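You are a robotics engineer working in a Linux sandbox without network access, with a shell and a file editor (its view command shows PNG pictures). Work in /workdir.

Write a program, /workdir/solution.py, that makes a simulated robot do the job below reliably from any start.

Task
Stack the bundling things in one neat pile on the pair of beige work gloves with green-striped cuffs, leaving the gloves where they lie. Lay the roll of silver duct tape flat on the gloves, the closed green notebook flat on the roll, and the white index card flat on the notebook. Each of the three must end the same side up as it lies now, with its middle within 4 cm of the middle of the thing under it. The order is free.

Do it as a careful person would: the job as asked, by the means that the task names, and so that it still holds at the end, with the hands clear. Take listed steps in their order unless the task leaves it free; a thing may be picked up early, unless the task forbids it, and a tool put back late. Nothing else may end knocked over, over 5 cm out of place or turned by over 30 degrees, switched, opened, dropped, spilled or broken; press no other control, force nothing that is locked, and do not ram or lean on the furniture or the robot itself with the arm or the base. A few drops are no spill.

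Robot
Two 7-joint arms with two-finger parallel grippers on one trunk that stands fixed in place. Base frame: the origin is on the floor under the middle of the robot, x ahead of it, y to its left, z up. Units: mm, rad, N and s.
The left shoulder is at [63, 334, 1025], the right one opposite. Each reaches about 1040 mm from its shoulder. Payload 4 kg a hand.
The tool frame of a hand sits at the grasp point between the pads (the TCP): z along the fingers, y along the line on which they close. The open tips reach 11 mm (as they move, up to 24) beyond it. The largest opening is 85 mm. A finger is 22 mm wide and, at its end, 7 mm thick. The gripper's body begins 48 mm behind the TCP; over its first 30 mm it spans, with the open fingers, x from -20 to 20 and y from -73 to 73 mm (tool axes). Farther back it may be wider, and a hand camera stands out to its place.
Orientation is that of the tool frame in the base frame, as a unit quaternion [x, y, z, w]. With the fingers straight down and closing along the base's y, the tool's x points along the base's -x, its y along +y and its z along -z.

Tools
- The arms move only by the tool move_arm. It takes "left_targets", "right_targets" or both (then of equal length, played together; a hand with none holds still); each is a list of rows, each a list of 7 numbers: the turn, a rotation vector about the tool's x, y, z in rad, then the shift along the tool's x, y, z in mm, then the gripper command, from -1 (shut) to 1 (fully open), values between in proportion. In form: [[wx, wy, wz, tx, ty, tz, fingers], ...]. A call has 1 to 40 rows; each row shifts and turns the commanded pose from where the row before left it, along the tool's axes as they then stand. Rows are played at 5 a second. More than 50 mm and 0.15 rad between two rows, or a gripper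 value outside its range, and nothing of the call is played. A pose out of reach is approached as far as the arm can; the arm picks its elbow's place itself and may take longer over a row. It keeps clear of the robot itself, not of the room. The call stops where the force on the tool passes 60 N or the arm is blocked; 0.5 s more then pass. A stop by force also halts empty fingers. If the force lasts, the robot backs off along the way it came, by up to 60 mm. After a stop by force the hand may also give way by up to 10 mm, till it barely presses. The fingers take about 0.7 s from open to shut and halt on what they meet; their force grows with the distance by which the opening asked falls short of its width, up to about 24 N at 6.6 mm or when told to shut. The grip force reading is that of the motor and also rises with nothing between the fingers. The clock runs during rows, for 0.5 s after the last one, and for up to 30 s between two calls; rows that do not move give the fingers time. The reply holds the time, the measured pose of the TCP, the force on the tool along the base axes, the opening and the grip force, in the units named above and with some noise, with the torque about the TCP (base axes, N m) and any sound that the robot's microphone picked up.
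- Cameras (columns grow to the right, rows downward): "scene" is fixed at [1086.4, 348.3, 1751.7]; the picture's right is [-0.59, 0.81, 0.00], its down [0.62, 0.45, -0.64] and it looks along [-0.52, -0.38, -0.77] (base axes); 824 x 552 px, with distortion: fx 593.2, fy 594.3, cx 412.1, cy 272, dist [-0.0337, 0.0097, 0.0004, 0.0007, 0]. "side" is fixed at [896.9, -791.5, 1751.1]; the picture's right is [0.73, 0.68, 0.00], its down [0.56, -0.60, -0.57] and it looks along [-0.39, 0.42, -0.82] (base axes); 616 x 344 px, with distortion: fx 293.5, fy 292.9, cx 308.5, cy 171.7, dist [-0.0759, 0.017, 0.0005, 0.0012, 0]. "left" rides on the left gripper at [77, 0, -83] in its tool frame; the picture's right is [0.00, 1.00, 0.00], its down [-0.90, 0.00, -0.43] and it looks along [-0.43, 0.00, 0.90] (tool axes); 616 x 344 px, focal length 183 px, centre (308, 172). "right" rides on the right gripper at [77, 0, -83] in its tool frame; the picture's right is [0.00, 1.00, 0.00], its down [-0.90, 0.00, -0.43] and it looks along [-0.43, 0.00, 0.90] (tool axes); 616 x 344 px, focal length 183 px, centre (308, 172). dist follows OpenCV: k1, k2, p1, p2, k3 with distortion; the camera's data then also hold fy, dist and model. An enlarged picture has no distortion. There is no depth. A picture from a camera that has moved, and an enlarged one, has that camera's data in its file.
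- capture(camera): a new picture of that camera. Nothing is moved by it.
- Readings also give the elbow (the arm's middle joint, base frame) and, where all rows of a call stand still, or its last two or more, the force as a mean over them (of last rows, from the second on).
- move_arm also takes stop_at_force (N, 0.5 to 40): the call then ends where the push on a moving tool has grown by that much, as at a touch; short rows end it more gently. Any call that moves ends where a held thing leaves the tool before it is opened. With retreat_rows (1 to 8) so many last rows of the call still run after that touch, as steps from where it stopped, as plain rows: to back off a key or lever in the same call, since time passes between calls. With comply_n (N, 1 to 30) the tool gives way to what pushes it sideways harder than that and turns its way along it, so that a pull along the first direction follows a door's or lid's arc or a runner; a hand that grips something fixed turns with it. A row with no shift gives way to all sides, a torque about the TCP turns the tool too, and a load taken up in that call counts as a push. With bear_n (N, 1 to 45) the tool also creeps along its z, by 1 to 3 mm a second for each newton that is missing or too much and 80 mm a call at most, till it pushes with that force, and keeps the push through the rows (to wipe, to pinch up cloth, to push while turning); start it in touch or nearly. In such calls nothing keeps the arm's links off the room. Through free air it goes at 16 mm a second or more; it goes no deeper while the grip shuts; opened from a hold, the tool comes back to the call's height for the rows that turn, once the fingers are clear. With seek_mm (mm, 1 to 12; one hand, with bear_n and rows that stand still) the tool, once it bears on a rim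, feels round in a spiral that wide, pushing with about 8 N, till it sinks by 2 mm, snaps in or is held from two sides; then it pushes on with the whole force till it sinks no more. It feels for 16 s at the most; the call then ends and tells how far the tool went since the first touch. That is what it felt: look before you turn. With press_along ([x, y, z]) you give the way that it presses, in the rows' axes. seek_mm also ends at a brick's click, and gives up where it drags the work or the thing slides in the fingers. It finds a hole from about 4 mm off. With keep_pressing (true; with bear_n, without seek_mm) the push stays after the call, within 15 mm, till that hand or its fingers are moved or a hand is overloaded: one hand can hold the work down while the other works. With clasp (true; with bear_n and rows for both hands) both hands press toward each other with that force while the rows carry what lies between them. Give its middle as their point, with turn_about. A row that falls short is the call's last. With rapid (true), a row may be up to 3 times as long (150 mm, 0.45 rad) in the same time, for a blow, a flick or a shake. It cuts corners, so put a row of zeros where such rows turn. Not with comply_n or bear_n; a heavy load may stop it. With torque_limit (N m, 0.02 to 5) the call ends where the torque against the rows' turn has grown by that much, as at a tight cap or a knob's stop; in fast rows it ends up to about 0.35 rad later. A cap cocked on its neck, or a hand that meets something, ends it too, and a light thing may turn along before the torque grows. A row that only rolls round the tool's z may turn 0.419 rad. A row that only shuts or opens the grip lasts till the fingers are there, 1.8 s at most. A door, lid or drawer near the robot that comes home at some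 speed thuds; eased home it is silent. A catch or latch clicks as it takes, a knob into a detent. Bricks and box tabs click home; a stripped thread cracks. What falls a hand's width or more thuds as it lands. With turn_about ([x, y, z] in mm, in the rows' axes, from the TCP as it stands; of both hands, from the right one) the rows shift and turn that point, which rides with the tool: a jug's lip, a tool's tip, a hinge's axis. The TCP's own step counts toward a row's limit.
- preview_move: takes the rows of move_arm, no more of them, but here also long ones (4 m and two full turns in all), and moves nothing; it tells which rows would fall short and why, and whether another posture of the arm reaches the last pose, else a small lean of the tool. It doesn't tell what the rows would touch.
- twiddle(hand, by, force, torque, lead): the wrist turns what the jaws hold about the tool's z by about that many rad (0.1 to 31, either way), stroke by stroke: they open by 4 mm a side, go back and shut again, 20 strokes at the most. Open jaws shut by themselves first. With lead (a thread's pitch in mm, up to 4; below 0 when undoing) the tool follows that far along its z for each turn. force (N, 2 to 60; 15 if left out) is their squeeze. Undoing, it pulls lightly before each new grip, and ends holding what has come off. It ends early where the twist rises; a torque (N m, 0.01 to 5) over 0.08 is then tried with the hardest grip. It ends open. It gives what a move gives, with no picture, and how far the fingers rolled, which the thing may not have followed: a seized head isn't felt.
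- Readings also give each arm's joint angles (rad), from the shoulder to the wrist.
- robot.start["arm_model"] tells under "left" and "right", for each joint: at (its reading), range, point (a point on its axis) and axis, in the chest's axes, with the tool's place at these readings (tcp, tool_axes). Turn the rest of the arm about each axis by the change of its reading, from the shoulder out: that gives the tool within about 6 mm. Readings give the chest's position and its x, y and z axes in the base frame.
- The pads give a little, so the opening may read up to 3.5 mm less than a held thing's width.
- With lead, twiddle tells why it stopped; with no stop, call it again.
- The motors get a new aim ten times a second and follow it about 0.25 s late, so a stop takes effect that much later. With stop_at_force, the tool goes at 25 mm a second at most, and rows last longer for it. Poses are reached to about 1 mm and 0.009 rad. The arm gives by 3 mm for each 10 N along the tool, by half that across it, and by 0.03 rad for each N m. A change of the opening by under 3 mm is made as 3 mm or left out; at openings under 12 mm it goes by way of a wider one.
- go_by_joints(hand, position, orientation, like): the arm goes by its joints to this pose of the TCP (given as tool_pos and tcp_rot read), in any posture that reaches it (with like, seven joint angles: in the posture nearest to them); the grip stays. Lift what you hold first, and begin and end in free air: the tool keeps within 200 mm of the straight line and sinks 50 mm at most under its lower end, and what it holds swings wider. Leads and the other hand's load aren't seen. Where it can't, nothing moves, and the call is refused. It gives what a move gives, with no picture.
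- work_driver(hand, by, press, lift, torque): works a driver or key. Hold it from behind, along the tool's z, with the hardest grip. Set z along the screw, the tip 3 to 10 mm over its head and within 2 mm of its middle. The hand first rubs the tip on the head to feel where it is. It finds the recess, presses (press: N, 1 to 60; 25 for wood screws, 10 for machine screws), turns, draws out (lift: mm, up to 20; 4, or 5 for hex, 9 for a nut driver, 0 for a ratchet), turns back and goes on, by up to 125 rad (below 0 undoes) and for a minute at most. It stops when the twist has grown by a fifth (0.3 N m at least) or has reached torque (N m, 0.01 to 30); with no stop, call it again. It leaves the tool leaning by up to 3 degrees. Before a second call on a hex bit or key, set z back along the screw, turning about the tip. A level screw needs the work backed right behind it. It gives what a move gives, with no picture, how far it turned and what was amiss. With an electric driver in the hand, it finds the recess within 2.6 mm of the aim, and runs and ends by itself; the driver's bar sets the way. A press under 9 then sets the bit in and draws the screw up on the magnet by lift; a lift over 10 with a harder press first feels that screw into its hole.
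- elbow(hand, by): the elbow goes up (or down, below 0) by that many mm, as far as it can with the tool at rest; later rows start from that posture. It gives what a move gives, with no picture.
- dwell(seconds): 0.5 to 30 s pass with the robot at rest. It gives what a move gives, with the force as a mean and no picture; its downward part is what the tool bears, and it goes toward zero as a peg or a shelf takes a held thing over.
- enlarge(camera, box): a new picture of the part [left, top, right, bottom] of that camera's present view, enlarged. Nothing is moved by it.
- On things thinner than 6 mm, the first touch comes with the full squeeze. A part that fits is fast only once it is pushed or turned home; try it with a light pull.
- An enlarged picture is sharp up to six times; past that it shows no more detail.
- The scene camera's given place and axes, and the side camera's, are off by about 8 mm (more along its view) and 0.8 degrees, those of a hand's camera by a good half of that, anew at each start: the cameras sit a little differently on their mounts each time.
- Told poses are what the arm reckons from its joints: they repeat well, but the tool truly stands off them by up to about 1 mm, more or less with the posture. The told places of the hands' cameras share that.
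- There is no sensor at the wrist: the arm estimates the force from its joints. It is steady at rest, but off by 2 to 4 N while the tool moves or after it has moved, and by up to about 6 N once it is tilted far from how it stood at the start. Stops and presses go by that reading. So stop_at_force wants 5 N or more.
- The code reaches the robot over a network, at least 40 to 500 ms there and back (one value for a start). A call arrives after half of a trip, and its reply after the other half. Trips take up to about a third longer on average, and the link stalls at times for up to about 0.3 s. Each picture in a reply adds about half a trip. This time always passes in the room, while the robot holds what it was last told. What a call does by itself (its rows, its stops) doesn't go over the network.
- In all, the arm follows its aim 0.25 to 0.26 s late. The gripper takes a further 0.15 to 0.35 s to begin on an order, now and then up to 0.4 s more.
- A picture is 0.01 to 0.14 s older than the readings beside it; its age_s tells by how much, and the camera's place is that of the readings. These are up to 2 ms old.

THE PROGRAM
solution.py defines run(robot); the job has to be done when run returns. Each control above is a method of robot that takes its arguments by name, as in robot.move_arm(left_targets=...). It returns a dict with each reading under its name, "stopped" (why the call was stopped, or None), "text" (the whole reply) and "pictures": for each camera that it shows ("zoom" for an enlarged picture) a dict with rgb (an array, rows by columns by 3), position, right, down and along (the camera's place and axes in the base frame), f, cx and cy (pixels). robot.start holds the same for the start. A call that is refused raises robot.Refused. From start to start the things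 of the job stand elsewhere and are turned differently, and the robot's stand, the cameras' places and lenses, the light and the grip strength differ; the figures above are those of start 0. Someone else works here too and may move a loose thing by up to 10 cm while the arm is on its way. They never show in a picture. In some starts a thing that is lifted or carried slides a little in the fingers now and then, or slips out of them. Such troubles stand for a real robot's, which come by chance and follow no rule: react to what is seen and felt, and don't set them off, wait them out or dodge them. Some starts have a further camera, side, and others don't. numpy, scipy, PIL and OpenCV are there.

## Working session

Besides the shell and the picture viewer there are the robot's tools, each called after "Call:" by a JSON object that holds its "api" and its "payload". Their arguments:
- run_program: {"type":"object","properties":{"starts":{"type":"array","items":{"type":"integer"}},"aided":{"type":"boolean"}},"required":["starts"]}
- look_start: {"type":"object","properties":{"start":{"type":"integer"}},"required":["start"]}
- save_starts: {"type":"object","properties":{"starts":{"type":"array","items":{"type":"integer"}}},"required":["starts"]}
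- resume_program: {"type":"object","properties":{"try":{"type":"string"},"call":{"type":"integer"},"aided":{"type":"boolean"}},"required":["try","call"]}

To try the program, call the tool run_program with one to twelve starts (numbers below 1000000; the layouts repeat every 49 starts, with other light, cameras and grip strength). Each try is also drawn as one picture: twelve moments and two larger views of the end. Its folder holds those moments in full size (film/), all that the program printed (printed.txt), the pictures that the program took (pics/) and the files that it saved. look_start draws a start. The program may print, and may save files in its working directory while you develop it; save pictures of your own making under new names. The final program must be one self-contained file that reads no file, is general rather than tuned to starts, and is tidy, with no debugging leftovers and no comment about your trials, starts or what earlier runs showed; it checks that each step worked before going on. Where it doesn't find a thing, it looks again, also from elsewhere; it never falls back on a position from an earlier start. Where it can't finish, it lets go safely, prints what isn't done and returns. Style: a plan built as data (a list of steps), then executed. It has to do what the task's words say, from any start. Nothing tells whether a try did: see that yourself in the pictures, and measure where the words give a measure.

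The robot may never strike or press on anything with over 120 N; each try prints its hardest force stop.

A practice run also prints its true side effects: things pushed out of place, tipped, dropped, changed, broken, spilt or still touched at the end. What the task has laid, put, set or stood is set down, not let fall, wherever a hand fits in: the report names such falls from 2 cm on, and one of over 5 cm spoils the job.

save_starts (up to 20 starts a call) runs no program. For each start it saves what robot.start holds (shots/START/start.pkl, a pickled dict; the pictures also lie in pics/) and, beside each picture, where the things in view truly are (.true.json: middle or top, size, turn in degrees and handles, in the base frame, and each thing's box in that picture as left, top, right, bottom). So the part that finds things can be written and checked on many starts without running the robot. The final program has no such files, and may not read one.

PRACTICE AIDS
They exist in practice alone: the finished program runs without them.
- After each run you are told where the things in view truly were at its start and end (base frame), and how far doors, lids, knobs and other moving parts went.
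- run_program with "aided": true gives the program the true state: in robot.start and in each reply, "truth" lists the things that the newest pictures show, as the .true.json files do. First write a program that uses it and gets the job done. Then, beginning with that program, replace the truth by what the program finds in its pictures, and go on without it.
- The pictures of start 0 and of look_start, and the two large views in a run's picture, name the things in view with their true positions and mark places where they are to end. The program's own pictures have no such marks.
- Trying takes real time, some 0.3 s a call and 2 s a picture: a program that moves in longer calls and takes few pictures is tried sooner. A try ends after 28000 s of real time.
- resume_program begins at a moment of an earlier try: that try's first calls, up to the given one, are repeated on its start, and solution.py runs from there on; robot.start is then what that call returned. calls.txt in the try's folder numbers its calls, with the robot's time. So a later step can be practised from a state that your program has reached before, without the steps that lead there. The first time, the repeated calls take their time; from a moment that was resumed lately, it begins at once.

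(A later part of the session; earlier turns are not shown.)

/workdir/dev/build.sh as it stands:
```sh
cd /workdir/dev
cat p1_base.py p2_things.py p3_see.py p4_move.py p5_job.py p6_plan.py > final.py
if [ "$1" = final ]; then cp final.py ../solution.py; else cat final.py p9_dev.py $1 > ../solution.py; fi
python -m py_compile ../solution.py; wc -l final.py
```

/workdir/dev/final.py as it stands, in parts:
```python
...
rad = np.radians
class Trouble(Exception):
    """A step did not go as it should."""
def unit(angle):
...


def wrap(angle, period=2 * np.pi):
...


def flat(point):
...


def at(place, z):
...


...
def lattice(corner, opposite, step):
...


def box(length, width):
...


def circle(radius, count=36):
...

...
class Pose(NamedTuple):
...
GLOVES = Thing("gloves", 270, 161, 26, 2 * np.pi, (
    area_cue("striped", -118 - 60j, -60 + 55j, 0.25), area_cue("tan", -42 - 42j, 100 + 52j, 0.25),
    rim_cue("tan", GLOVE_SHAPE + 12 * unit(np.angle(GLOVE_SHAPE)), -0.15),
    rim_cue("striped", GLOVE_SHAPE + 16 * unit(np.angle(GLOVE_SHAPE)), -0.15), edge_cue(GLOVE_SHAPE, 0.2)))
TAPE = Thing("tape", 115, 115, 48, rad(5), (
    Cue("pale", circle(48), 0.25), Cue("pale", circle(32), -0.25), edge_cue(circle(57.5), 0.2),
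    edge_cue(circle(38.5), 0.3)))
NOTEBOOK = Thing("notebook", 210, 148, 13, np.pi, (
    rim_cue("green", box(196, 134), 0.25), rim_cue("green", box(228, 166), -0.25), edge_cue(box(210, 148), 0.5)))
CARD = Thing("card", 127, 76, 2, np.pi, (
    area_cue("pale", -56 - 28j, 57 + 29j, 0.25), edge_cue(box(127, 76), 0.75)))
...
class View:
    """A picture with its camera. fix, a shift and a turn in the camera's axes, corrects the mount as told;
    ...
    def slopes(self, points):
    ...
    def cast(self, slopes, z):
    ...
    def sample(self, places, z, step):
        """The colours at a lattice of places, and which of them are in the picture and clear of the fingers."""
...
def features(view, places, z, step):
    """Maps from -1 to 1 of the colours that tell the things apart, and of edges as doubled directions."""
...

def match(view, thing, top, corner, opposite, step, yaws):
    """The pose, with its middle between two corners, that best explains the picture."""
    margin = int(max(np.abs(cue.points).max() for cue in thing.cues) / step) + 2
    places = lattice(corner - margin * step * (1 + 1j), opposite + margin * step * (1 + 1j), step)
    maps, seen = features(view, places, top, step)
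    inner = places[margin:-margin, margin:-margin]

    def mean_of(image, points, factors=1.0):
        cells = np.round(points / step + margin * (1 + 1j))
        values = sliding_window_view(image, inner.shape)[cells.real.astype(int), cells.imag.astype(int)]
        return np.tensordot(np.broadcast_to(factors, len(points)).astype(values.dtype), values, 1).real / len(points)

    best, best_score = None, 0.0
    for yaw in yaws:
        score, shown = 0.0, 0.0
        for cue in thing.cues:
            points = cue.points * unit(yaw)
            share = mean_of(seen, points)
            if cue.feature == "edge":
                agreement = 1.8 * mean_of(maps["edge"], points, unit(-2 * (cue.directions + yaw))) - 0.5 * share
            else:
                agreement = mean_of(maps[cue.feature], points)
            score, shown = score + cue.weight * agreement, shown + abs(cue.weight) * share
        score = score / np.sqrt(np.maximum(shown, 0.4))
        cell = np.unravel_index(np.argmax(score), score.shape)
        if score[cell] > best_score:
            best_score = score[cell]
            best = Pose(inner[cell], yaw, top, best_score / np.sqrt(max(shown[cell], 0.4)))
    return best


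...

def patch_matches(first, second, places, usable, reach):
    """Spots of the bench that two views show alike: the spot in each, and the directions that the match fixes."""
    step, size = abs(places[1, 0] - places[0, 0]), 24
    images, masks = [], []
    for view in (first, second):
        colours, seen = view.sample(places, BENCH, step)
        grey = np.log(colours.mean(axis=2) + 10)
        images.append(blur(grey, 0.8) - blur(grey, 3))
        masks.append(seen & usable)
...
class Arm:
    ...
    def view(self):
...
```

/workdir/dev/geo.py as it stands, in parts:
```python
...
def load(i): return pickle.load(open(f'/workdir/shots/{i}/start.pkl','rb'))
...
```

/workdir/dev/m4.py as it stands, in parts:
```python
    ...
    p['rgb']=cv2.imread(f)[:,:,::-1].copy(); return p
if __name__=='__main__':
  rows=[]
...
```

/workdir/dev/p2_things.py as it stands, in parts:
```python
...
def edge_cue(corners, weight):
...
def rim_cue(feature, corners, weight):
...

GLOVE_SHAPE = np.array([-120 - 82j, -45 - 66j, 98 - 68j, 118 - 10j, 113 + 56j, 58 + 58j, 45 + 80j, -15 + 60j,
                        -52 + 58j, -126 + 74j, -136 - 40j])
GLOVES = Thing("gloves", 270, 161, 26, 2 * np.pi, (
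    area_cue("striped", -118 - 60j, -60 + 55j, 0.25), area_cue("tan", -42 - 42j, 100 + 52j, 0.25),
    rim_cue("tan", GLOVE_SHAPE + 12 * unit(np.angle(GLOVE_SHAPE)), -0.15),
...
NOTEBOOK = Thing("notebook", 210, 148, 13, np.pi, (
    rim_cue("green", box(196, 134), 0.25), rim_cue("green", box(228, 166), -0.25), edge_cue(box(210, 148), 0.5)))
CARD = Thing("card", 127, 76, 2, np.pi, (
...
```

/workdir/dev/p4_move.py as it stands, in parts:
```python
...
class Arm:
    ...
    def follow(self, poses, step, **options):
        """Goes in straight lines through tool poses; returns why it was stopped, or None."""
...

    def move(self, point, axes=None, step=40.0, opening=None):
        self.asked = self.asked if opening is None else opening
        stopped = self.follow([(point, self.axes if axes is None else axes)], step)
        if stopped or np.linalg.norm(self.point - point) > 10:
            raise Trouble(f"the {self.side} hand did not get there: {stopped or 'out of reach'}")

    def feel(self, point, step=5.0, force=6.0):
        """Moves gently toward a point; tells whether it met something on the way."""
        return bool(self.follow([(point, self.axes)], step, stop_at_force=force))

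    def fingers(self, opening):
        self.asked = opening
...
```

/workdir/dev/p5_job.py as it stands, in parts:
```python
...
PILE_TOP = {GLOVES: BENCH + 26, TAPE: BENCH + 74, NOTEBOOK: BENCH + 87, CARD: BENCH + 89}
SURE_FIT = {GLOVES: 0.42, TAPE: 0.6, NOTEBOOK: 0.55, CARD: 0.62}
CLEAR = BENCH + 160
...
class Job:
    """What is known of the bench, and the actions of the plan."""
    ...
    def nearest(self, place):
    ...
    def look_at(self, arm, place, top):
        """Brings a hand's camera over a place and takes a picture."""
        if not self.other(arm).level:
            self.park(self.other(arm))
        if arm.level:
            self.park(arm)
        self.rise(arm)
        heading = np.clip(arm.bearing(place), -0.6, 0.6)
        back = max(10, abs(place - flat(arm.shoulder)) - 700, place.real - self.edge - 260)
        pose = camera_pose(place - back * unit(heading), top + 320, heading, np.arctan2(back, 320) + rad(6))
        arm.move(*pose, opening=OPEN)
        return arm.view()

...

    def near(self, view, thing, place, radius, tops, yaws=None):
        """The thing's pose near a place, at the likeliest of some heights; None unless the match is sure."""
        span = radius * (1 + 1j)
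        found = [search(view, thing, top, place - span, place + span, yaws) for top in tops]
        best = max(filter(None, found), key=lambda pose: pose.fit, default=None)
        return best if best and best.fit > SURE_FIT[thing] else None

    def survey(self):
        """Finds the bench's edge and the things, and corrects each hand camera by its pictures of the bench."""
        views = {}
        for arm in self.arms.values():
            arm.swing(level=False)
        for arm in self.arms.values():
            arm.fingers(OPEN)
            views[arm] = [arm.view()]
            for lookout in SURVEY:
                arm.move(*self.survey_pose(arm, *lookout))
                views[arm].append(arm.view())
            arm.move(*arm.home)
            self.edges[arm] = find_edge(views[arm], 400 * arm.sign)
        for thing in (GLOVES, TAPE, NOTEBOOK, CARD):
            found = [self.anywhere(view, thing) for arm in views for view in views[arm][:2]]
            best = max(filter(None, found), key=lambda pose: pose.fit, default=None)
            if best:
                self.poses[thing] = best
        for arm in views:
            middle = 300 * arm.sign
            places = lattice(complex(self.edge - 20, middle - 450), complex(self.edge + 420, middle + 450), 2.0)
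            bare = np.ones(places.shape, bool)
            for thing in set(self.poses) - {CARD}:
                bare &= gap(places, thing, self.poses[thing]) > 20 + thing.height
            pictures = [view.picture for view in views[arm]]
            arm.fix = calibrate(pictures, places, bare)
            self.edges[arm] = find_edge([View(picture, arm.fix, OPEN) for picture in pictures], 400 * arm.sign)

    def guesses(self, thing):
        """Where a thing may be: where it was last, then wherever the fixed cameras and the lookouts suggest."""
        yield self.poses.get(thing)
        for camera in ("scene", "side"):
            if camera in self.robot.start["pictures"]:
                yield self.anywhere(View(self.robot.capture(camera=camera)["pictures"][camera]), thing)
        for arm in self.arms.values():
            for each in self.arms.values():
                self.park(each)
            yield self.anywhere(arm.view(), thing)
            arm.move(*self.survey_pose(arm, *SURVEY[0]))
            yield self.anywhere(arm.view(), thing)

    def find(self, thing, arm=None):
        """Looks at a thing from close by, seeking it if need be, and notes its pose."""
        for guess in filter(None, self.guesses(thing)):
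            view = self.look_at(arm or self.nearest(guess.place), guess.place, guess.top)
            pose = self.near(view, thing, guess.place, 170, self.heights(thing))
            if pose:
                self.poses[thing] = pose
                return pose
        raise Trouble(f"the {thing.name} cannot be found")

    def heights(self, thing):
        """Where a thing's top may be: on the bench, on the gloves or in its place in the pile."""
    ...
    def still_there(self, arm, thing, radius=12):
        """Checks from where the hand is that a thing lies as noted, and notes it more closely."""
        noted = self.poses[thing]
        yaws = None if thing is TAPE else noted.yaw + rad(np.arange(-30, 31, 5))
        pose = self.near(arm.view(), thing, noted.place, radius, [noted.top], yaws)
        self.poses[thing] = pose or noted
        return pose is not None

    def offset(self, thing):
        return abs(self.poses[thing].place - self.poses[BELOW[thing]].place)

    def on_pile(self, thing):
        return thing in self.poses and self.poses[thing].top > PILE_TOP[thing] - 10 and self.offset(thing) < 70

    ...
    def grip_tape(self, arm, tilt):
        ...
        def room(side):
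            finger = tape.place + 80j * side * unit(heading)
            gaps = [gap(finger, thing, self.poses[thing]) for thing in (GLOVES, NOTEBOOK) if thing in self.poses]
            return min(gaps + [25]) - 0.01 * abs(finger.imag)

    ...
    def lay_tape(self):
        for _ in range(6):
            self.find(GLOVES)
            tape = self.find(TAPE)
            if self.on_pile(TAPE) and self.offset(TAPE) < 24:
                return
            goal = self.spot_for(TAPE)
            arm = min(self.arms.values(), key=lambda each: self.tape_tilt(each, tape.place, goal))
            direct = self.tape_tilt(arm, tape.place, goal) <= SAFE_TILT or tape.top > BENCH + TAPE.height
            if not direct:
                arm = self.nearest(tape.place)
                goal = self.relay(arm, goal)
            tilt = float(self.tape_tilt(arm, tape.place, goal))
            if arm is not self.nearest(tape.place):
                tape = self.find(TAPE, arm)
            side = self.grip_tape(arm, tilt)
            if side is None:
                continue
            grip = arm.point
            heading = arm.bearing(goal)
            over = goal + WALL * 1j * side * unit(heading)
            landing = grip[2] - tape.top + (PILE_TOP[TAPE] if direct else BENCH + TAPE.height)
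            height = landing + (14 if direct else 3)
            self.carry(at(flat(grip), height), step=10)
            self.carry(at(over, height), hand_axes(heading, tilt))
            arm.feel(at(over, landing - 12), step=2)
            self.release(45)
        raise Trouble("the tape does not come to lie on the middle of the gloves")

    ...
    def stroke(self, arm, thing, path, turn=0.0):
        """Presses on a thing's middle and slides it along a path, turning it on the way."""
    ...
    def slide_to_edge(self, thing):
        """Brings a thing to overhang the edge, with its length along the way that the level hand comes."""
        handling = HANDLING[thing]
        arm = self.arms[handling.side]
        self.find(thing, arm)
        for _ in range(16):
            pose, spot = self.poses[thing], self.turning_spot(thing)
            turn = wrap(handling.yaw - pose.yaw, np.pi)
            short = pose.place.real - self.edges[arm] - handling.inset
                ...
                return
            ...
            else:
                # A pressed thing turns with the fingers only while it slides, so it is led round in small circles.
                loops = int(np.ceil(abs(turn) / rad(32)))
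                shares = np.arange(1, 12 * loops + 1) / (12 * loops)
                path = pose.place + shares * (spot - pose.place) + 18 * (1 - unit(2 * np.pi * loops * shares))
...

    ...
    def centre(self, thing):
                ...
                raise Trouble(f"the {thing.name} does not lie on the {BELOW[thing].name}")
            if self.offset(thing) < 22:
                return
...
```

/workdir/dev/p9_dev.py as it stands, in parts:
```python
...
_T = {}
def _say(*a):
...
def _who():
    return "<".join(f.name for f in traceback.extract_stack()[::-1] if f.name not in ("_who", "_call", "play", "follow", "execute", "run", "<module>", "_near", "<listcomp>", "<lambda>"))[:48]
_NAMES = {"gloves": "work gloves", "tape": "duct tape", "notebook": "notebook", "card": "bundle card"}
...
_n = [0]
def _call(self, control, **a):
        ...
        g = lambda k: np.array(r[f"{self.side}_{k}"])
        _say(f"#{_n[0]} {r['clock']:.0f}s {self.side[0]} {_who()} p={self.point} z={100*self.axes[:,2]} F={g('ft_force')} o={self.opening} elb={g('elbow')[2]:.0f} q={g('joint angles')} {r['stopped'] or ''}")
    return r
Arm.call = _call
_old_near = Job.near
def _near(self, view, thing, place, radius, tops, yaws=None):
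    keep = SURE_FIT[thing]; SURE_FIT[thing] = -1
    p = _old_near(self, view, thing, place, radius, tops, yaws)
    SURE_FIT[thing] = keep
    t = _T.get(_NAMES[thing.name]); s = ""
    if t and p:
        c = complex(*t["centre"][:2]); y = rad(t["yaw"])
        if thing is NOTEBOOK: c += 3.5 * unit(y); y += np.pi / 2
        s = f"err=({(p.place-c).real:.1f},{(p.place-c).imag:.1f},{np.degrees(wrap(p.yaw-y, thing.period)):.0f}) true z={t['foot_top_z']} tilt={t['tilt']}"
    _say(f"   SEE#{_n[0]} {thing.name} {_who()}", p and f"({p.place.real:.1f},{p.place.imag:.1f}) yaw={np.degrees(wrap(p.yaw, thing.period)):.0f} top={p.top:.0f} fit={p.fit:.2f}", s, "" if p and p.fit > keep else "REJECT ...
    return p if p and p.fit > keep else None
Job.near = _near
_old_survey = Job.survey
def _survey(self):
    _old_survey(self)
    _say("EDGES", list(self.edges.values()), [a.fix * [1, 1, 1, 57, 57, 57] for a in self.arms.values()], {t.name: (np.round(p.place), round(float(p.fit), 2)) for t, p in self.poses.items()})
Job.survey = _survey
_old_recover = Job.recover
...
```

View /workdir/dev/o.png

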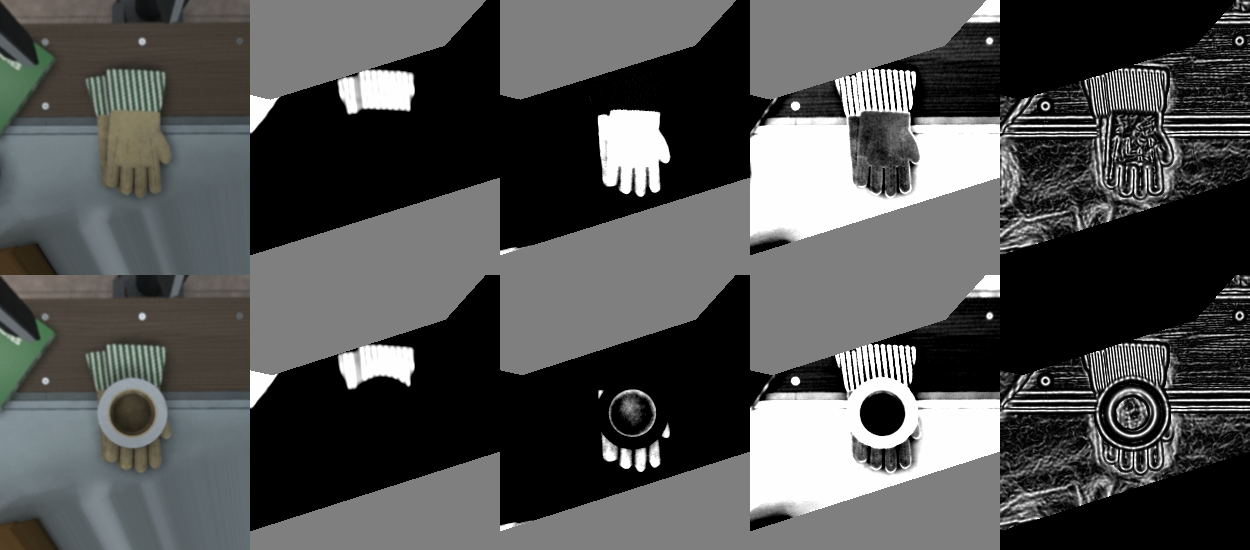

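```bash
cd /workdir/dev; cat > ed.py <<'EOF'
class F:
    def __init__(s,n): s.n=n; s.s=open('/workdir/dev/'+n).read()
    def rep(s,a,b):
        assert s.s.count(a)>=1,a
        s.s=s.s.replace(a,b); return s
    def between(s,a,b,new):
        i=s.s.index(a); j=s.s.index(b,i) if b else len(s.s); s.s=s.s[:i]+new+s.s[j:]; return s
    def save(s): open('/workdir/dev/'+s.n,'w').write(s.s)
EOF
python - <<'EOF'
from ed import F
f=F('p3_see.py')
f.between('def match(','    margin =','''def match(view, thing, top, corner, opposite, step, yaws, in_sight=0.7, cover=None):
    """The pose, with its middle between two corners, that best explains the picture. The fit suffers where less
    than the share in_sight of the thing shows; cover is the pose of the tape, where that may hide a part."""
''')
f.rep("maps, seen = features(view, places, top, step)\n","""maps, seen = features(view, places, top, step)
    if cover:
        crossing = flat(view.cast(view.slopes(at(places, top)), cover.top))
        free = np.minimum(np.abs(crossing - cover.place), np.abs(places - cover.place)) > TAPE.width / 2 + 3
        maps, seen = {name: image * free for name, image in maps.items()}, seen * free
""")
f.between("    best, best_score = None, 0.0","    for yaw in","    best = Pose(corner, 0.0, top, -1.0)\n")
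f.between("        score = score / np.sqrt","def patch_matches",'''        fit = score / np.maximum(shown, in_sight)
        cell = np.unravel_index(np.argmax(fit), fit.shape)
        if fit[cell] > best.fit:
            best = Pose(inner[cell], yaw, top, fit[cell])
    return best


def search(view, thing, top, place, radius, yaws, **sight):
    """A coarse match round a place and then a fine one."""
    for step in (4.0, 2.0 if thing is GLOVES else 1.0):
        pose = match(view, thing, top, place - radius * (1 + 1j), place + radius * (1 + 1j), step, yaws, **sight)
        place, radius, yaws = pose.place, 7, pose.yaw + rad(np.arange(-4, 5))
    return pose


''').save()
f=F('p5_job.py')
f.between("    def near(","    def survey(",'''    def near(self, view, thing, place, radius, tops, yaws, in_sight):
        """Notes the thing's pose near a place, at the likeliest of some heights, if the match is a sure one."""
        cover = self.poses.get(TAPE) if thing is GLOVES else None
        found = [search(view, thing, top, place, radius, yaws, in_sight=in_sight, cover=cover) for top in tops]
        best = max(found, key=lambda pose: pose.fit)
        if best.fit > SURE_FIT[thing]:
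            self.poses[thing] = best
        return best.fit > SURE_FIT[thing]

''')
f.between("            best = max(filter(None, found), key=lambda pose: pose.fit, default=None)\n            if best:","        for arm in views:","            self.poses[thing] = max(found, key=lambda pose: pose.fit)\n")
f.rep("set(self.poses) - {CARD}","(GLOVES, TAPE, NOTEBOOK)")
f.rep("yield self.poses.get(thing)","yield self.poses[thing]").rep("in filter(None, self.guesses(thing))","in self.guesses(thing)")
f.between("            pose = self.near(view, thing, guess.place","        raise Trouble(f\"the {thing.name} cannot be found",'''            if self.near(view, thing, guess.place, 150, self.heights(thing), np.arange(0, thing.period, rad(5)), 0.75):
                return self.poses[thing]
''')
f.between("        yaws = None if thing is TAPE","    def offset",'''        yaws = [0.0] if thing is TAPE else noted.yaw + rad(np.arange(-30, 31, 5))
        return self.near(arm.view(), thing, noted.place, radius, [noted.top], yaws, 0.35)

''')
f.rep("thing in self.poses and self.poses[thing].top","self.poses[thing].top")
f.rep(" for thing in (GLOVES, NOTEBOOK) if thing in self.poses]"," for thing in (GLOVES, NOTEBOOK)]")
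f.rep("top + 320, heading, np.arctan2(back, 320)","top + 380, heading, np.arctan2(back, 380)")
f.rep("            self.find(GLOVES)\n            tape = self.find(TAPE)\n","            self.find(TAPE)\n            self.find(GLOVES)\n            tape = self.poses[TAPE]\n")
f.rep("            if arm is not self.nearest(tape.place):\n                tape = self.find(TAPE, arm)\n","            tape = self.find(TAPE, arm)\n")
f.rep("SURE_FIT = {GLOVES: 0.42","SURE_FIT = {GLOVES: 0.5")
f.save()
f=F('p9_dev.py')
f.between("_old_near = ","_old_survey",'''_old_near = Job.near
import pickle
_pk = open("near.pkl", "wb")
def _near(self, view, thing, place, radius, tops, yaws, in_sight):
    keep = SURE_FIT[thing]; SURE_FIT[thing] = -9; old = self.poses[thing]
    _old_near(self, view, thing, place, radius, tops, yaws, in_sight)
    SURE_FIT[thing] = keep; p = self.poses[thing]
    if p.fit <= keep: self.poses[thing] = old
    t = _T.get(_NAMES[thing.name]); s = ""
    if t:
        c = complex(*t["centre"][:2]); y = rad(t["yaw"])
        if thing is NOTEBOOK: c += 3.5 * unit(y); y += np.pi / 2
        s = f"e=({(p.place-c).real:.0f},{(p.place-c).imag:.0f},{np.degrees(wrap(p.yaw-y, thing.period)):.0f}) z={t['foot_top_z'][0]:.0f}-{t['foot_top_z'][1]:.0f} t={t['tilt']}"
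    _say(f"SEE#{_n[0]} {thing.name} {_who()[:22]} ({p.place.real:.0f},{p.place.imag:.0f}) {np.degrees(wrap(p.yaw, thing.period)):.0f}d top={p.top:.0f} fit={p.fit:.2f}", s, "" if p.fit > keep else "REJECT")
    pickle.dump(dict(n=_n[0], view={**view.__dict__, "picture": {**view.picture, "rgb": cv2.imencode(".png", view.picture["rgb"])[1]}}, thing=thing.name, place=place, radius=radius, tops=tops, yaws=yaws, in_sight=in_sight, truth=dict(_T), poses={k.name: tuple(v) for k, v in self.poses.items()}, got=tuple(p)), _pk); _pk.flush()
    return p.fit > keep
Job.near = _near
''')
f.rep('"<lambda>"))','"<lambda>", "_run_code", "_run_module_as_main", "main"))')
f.rep("{r['stopped'] or ''}","{'STOP ' + r['stopped'][:90] if r['stopped'] else ''}")
f.save()
EOF
cat > f2.py <<'EOF'
exec(open('final.py').read())
import pickle,glob
FIX=pickle.load(open('fix.pkl','rb')); R=[]
for f in sorted(glob.glob('/workdir/runs/007_*/data.pkl')):
    D=pickle.load(open(f,'rb')); s=''
    for i in (8,16):
        tag,k,p,T=D[i]; v=View(p,FIX[f,'right' if i<10 else 'left'],85); t=T['work gloves']; c=complex(*t['centre'][:2]); y=rad(t['yaw'])
        r=search(v,GLOVES,738,c+11+7j,60,np.arange(0,6.28,rad(5)))
        e=(r.place-c)*unit(-y); R.append([e.real,e.imag,np.degrees(wrap(r.yaw-y)),r.fit])
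np.set_printoptions(precision=2,suppress=True); R=np.array(R); print(R.mean(0),R.std(0),R.min(0),R.max(0))
EOF
sh build.sh; python f2.py
cat > lg.sh <<'EOF'
# usage: lg.sh run [pattern]
grep -E "${2:-^SEE|RECOVER|EDGES|STOP}" /workdir/runs/$1*/log.txt | grep -vE "feel<stroke.*STOP stopped in row .*force" | cut -c1-${3:-170}
EOF
```

```text
962 final.py
[-3.64  0.1   0.2   0.74] [3.76 4.67 2.23 0.06] [-9.99 -6.78 -5.    0.49] [4.24 9.4  4.   0.8 ]
```

```bash
cd /workdir/dev; python - <<'EOF'
from ed import F
f=F('p2_things.py')
f.between("GLOVE_SHAPE =","GLOVES =",'''GLOVE_SHAPE = np.array([-124 - 82j, -49 - 66j, 94 - 68j, 114 - 10j, 109 + 56j, 54 + 58j, 41 + 80j, -19 + 60j,
                        -56 + 58j, -130 + 74j, -140 - 40j])
''').rep("-118 - 60j, -60 + 55j","-122 - 60j, -64 + 55j").rep("-42 - 42j, 100 + 52j","-46 - 42j, 96 + 52j").save()
EOF
sh build.sh
```

```text
962 final.py
```

Call:
{"api": "run_program", "payload": {"starts": [0], "aided": true}}

```text
start 0: the program ran to its end; ended at 335 s after 187 calls; force stops 0; side effects: none; picture: runs/010_start0/film.png
truly, at the start (base frame, mm): duct tape middle [861.0, -438.0, 744.0], turned -102.0 degrees; work gloves middle [734.0, -116.0, 733.0], turned 3.0 degrees; notebook middle [606.0, -400.0, 726.0], turned 54.0 degrees; bundle card middle [539.0, 359.0, 721.0], turned 169.0 degrees
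truly, at the end (base frame, mm): duct tape middle [733.0, -120.0, 770.0], turned -74.0 degrees; work gloves middle [734.0, -116.0, 733.0], turned 3.0 degrees; notebook middle [736.0, -121.0, 801.0], turned 140.0 degrees; bundle card middle [727.0, -109.0, 808.0], turned 142.0 degrees
truly, parts that move: red carton top front flap turns from 90 (shut) to 0 (open) degrees: -52.1 at the start, -52.1 to -52.1 on the way, -52.1 at the end; green-marked carton top front flap turns from 90 (shut) to 0 (open) degrees: -1 at the start, -1 to -1 on the way, -1 at the end; red carton top right flap turns from 90 (shut) to 0 (open) degrees: 50.2 at the start, 50.2 to 50.2 on the way, 50.2 at the end; red carton tape length turns from 0 (shut) to 165 (open) degrees: -0.1 at the start, -0.1 to -0.1 on the way, -0.1 at the end; red carton top left flap turns from 90 (shut) to 0 (open) degrees: 27 at the start, 27 to 27 on the way, 27 at the end; small carton top front flap turns from 90 (shut) to 0 (open) degrees: 48 at the start, 48 to 48 on the way, 48 at the end; plain carton top front flap turns from 90 (shut) to 0 (open) degrees: 2 at the start, 2 to 2 on the way, 2 at the end; small carton top left flap turns from 90 (shut) to 0 (open) degrees: -12 at the start, -12 to -12 on the way, -12 at the end
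Trouble in 'slide the notebook over the edge': the right hand did not get there: stopped in row 3 (right hand): the held thing left the tool; the commanded pose is now the measured one
Done: the tape, the notebook and the card lie on the gloves.
```

```bash
cd /workdir/dev; sh lg.sh 010 | head -70
```

```text
EDGES [np.float64(489.6002266814065), np.float64(488.8660774311322)] [array([ 0.9,  4.3,  7. ,  0.2, -0.2, -0.2]), array([ 2. , -4.3, -2.2,  0.3,  0.1,  0.5])] {'gloves':
SEE#26 gloves find (733,-119) 4d top=738 fit=0.78 e=(-1,-3,1) z=720-746 t=0 
SEE#29 card find<slide_to_edge (539,359) -11d top=722 fit=1.06 e=(0,0,0) z=720-722 t=0 
SEE#32 card still_there<stroke<sli (540,359) -11d top=722 fit=1.12 e=(0,0,0) z=720-722 t=0 
SEE#35 card still_there<stroke<sli (547,361) -24d top=722 fit=1.13 e=(-0,1,-1) z=720-722 t=0 
SEE#38 card still_there<stroke<sli (547,360) -23d top=722 fit=1.15 e=(-0,0,0) z=720-722 t=0 
SEE#41 card still_there<stroke<sli (519,363) -22d top=722 fit=1.05 e=(-0,-0,0) z=720-722 t=0 
SEE#44 card still_there<stroke<sli (519,363) -22d top=722 fit=1.02 e=(-0,-0,0) z=720-722 t=0 
SEE#47 card still_there<stroke<sli (513,363) -24d top=722 fit=1.05 e=(-1,1,-1) z=720-722 t=0 
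SEE#51 tape find<lay_tape (861,-438) -2d top=768 fit=1.01 e=(0,0,0) z=720-768 t=0 
SEE#53 gloves find<lay_tape (732,-120) 4d top=738 fit=0.77 e=(-2,-4,1) z=720-746 t=0 
SEE#55 tape find<lay_tape (861,-438) -2d top=768 fit=1.03 e=(0,0,0) z=720-768 t=0 
SEE#58 tape still_there<grip_tape< (858,-441) 1d top=768 fit=-0.07 e=(49,5,1) z=720-768 t=0 REJECT
SEE#61 tape find<lay_tape (809,-446) 0d top=768 fit=1.03 e=(0,0,0) z=720-768 t=0 
SEE#63 gloves find<lay_tape (733,-121) 1d top=738 fit=0.78 e=(-1,-5,-2) z=720-746 t=0 
SEE#65 tape find<lay_tape (809,-446) 0d top=768 fit=1.02 e=(0,0,0) z=720-768 t=0 
SEE#68 tape still_there<grip_tape< (808,-446) -2d top=768 fit=0.95 e=(-1,0,-2) z=720-768 t=0 
#74 130s r feel<lay_tape p=[717.5 -75.6 781.8] z=[ 16.9   4.4 -98.5] F=[-0.1  0.8 -2.4] o=21.4 elb=1225 q=[ 0.4  1.1  0.1  1.  -0.1  0.9 -0. ] STOP stopped in row 9 (righ
SEE#79 tape find<lay_tape (733,-120) 0d top=794 fit=0.98 e=(-0,0,-1) z=746-794 t=0 
SEE#81 gloves find<lay_tape (732,-118) 5d top=738 fit=0.70 e=(-2,-2,2) z=720-746 t=0 
SEE#83 notebook find (607,-398) -37d top=733 fit=0.90 e=(-1,-1,-1) z=720-733 t=0 
SEE#85 notebook find<slide_to_edge (607,-398) -37d top=733 fit=0.88 e=(-1,-1,-1) z=720-733 t=0 
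SEE#88 notebook still_there<stroke<sli (607,-396) -37d top=733 fit=0.79 e=(-1,1,-1) z=720-733 t=0 
#90 157s r move<stroke<slide_to_edge p=[ 564.9 -401.3  769. ] z=[  -0.    -0.4 -100. ] F=[-1.1  0.5 -0.8] o=85.1 elb=1315 q=[-0.2  0.8 -0.1  1.6  0.1  0.7  0.8] STOP stop
RECOVER the right hand did not get there: stopped in row 3 (right hand): the held thing left the tool; the commanded pose is now the measured one
SEE#94 notebook find (548,-427) 27d top=733 fit=0.98 e=(-0,-0,0) z=720-733 t=0 
SEE#96 notebook find<slide_to_edge (548,-427) 27d top=733 fit=0.99 e=(-0,-0,0) z=720-733 t=0 
SEE#99 notebook still_there<stroke<sli (547,-427) 27d top=733 fit=1.04 e=(-1,-0,0) z=720-733 t=0 
SEE#102 notebook still_there<stroke<sli (563,-430) 27d top=733 fit=0.99 e=(-1,-1,-1) z=720-733 t=0 
SEE#105 notebook still_there<stroke<sli (563,-430) 27d top=733 fit=1.04 e=(-1,-1,-1) z=720-733 t=0 
SEE#108 notebook still_there<stroke<sli (543,-439) 36d top=733 fit=1.01 e=(-1,0,-0) z=720-733 t=0 
SEE#111 notebook still_there<stroke<sli (543,-440) 36d top=733 fit=1.04 e=(-1,-1,-0) z=720-733 t=0 
SEE#114 notebook still_there<stroke<sli (534,-438) 35d top=733 fit=1.02 e=(-1,-1,-0) z=720-733 t=0 
SEE#117 notebook still_there<stroke<sli (533,-438) 35d top=733 fit=1.02 e=(-2,-1,-0) z=720-733 t=0 
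SEE#120 notebook still_there<stroke<sli (533,-438) 35d top=733 fit=0.99 e=(-1,-1,-0) z=720-733 t=0 
SEE#124 tape find<watch_pile (733,-120) 2d top=794 fit=0.99 e=(-0,0,1) z=746-794 t=0 
SEE#135 notebook still_there<lay (732,-118) 51d top=825 fit=0.49 e=(-2,1,1) z=808-825 t=1 REJECT
#137 231s r feel<lay p=[ 670.7 -193.5  801.5] z=[64.4 76.5  0.9] F=[ 2.2  1.4 -2.1] o=12.9 elb=1073 q=[-0.6  1.5 -0.5  1.7  1.4 -1.1  1.7] STOP stopped in row 10 (right h
SEE#145 notebook find<centre (733,-119) 50d top=807 fit=0.70 e=(-0,-0,0) z=794-807 t=0 
SEE#148 card find (514,363) -23d top=722 fit=1.06 e=(0,1,0) z=720-722 t=0 
SEE#150 card find<slide_to_edge (514,363) -22d top=722 fit=1.05 e=(0,1,1) z=720-722 t=0 
SEE#153 notebook find<watch_pile (734,-119) 51d top=807 fit=0.71 e=(1,-0,1) z=794-807 t=0 
SEE#164 card still_there<lay (701,-91) -40d top=830 fit=0.79 e=(-1,1,-1) z=828-831 t=0 
SEE#173 notebook find<centre (734,-120) 51d top=807 fit=0.59 e=(1,-1,1) z=794-807 t=0 
SEE#175 card find<centre (701,-92) -39d top=809 fit=0.91 e=(0,0,-0) z=807-810 t=0 
SEE#178 card still_there<stroke<cen (701,-92) -39d top=809 fit=1.13 e=(-1,0,-0) z=807-810 t=0 
SEE#181 card still_there<stroke<cen (726,-109) -39d top=809 fit=1.12 e=(-1,-0,-1) z=807-810 t=0 
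SEE#184 notebook find<centre (733,-119) 50d top=807 fit=0.63 e=(-0,-0,0) z=794-807 t=0 
SEE#186 card find<centre (726,-109) -39d top=809 fit=0.95 e=(-1,-0,-1) z=807-810 t=0 
RECOVER None
```

View /workdir/runs/010_start0/film.png

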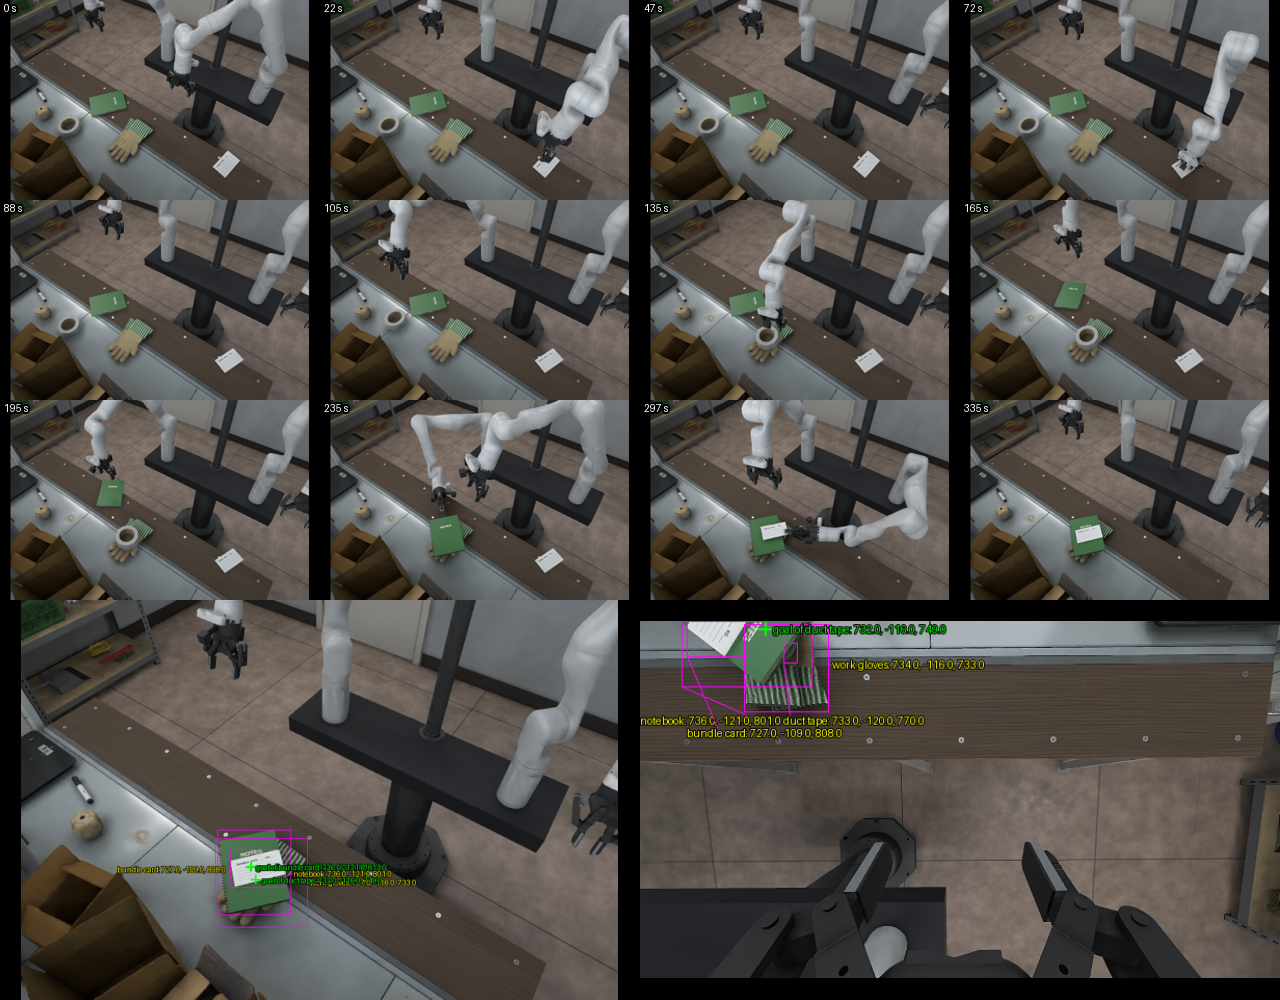

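```bash
cd /workdir/dev; sh lg.sh 010 '^#(8[6-9]|90|179|180) ' 260; cat > nl.py <<'EOF'
exec(open('/workdir/dev/final.py').read())
import pickle,glob
TH={t.name:t for t in (GLOVES,TAPE,NOTEBOOK,CARD)}
NAMES = {"gloves": "work gloves", "tape": "duct tape", "notebook": "notebook", "card": "bundle card"}
def records(run):
    for f in sorted(glob.glob(f'/workdir/runs/{run}*/near.pkl')):
        h=open(f,'rb')
        while True:
            try: r=pickle.load(h)
            except Exception: break
            r['run']=f.split('/')[3]; yield r
def mkview(r):
    v=View.__new__(View); v.__dict__.update(r['view']); v.picture=dict(v.picture,rgb=cv2.imdecode(v.picture['rgb'],1)); return v
def true_pose(r,th):
    t=r['truth'][NAMES[th.name]]; c=complex(*t['centre'][:2]); y=rad(t['yaw'])
    if th is NOTEBOOK: c+=3.5*unit(y); y+=np.pi/2
    return c,y,t
if __name__=='__main__':
    import sys
    ims=[]
    for r in records(sys.argv[1]):
        if str(r['n']) in sys.argv[2:]:
            v=mkview(r); th=TH[r['thing']]; p=Pose(*r['got']); P=lattice(p.place-160-160j,p.place+160+160j,1.0)
            col=v.sample(P,p.top,1.0)[0][:,:,::-1].astype(np.uint8).copy(); m,seen=features(v,P,p.top,1.0)
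            e=np.repeat(np.abs(m['edge'])[:,:,None]*255,3,2).astype(np.uint8)
            for q in th.cues[-1].points*unit(p.yaw): cv2.circle(e,(int(round(160+q.imag)),int(round(160+q.real))),1,(0,0,255),-1)
            ims.append(np.vstack([col,e]))
    cv2.imwrite('/workdir/dev/o.png',np.hstack(ims))
EOF
python nl.py 010 83 135 145 173
```

```text
#86 145s r move<descend<stroke<slide_to_edge p=[ 606.6 -398.8  780.8] z=[   0.1    0.2 -100. ] F=[-0.3  1.3 -1.3] o=85.1 elb=1295 q=[ 0.1  0.9  0.3  1.5 -0.3  0.9 -0.3] 
#89 156s r stroke<slide_to_edge p=[ 568.3 -400.3  741.8] z=[   0.8   -0.4 -100. ] F=[ 1.4  3.7 10.1] o=87.5 elb=1299 q=[-0.2  0.9 -0.1  1.6  0.1  0.7  0.8] 
#90 157s r move<stroke<slide_to_edge p=[ 564.9 -401.3  769. ] z=[  -0.    -0.4 -100. ] F=[-1.1  0.5 -0.8] o=85.1 elb=1315 q=[-0.2  0.8 -0.1  1.6  0.1  0.7  0.8] STOP stopped in row 3 (right hand): the held thing left the tool; the commanded pose is now the
#179 327s r stroke<centre p=[ 733.8 -117.2  832.1] z=[  2.9   1.9 -99.9] F=[-3.2  2.6 11. ] o=37.3 elb=1183 q=[ 0.2  1.2 -0.4  0.6  0.4  1.4 -0.1] 
#180 328s r move<stroke<centre p=[ 734.  -119.4  861.6] z=[  3.1   2.2 -99.9] F=[ 0.7  0.4 -0.8] o=36.0 elb=1192 q=[ 0.2  1.2 -0.4  0.5  0.4  1.5 -0. ] 
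```

View /workdir/dev/o.png

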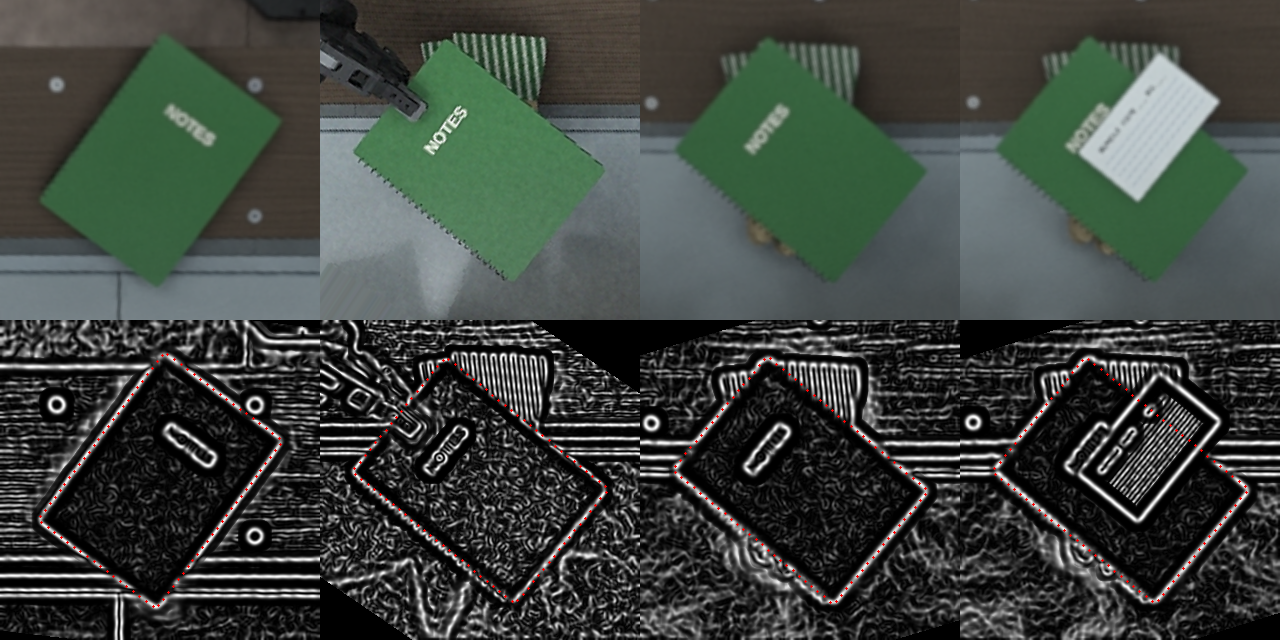

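```bash
cd /workdir/dev; python - <<'EOF'
from ed import F
F('p2_things.py').rep('rim_cue("green", box(196, 134), 0.25), rim_cue("green", box(228, 166), -0.25), edge_cue(box(210, 148), 0.5)','rim_cue("green", box(196, 134), 0.35), rim_cue("green", box(228, 166), -0.25), edge_cue(box(210, 148), 0.4)').save()
F('p4_move.py').between("    def move(","    def feel(",'''    def move(self, point, axes=None, step=40.0, opening=None):
        self.asked = self.asked if opening is None else opening
        pose = point, self.axes if axes is None else axes
        stopped = self.follow([pose], step)
        if stopped and "left the tool" in stopped and self.asked > 0:
            # Open fingers that come off what they pressed on can read as a lost hold.
            stopped = self.follow([pose], step)
        if stopped or np.linalg.norm(self.point - point) > 10:
            raise Trouble(f"the {self.side} hand did not get there: {stopped or 'out of reach'}")

''').save()
f=F('p5_job.py')
f.rep("NOTEBOOK: 0.55,","NOTEBOOK: 0.42,")
f.rep("                loops = int(np.ceil(abs(turn) / rad(32)))\n","                turn = np.clip(turn, -rad(50), rad(50))\n                loops = 1 if abs(turn) < rad(28) else 2\n")
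f.rep("if self.offset(thing) < 22:","if self.offset(thing) < (14 if thing is CARD else 22):")
f.save()
EOF
sh build.sh
```

```text
967 final.py
```

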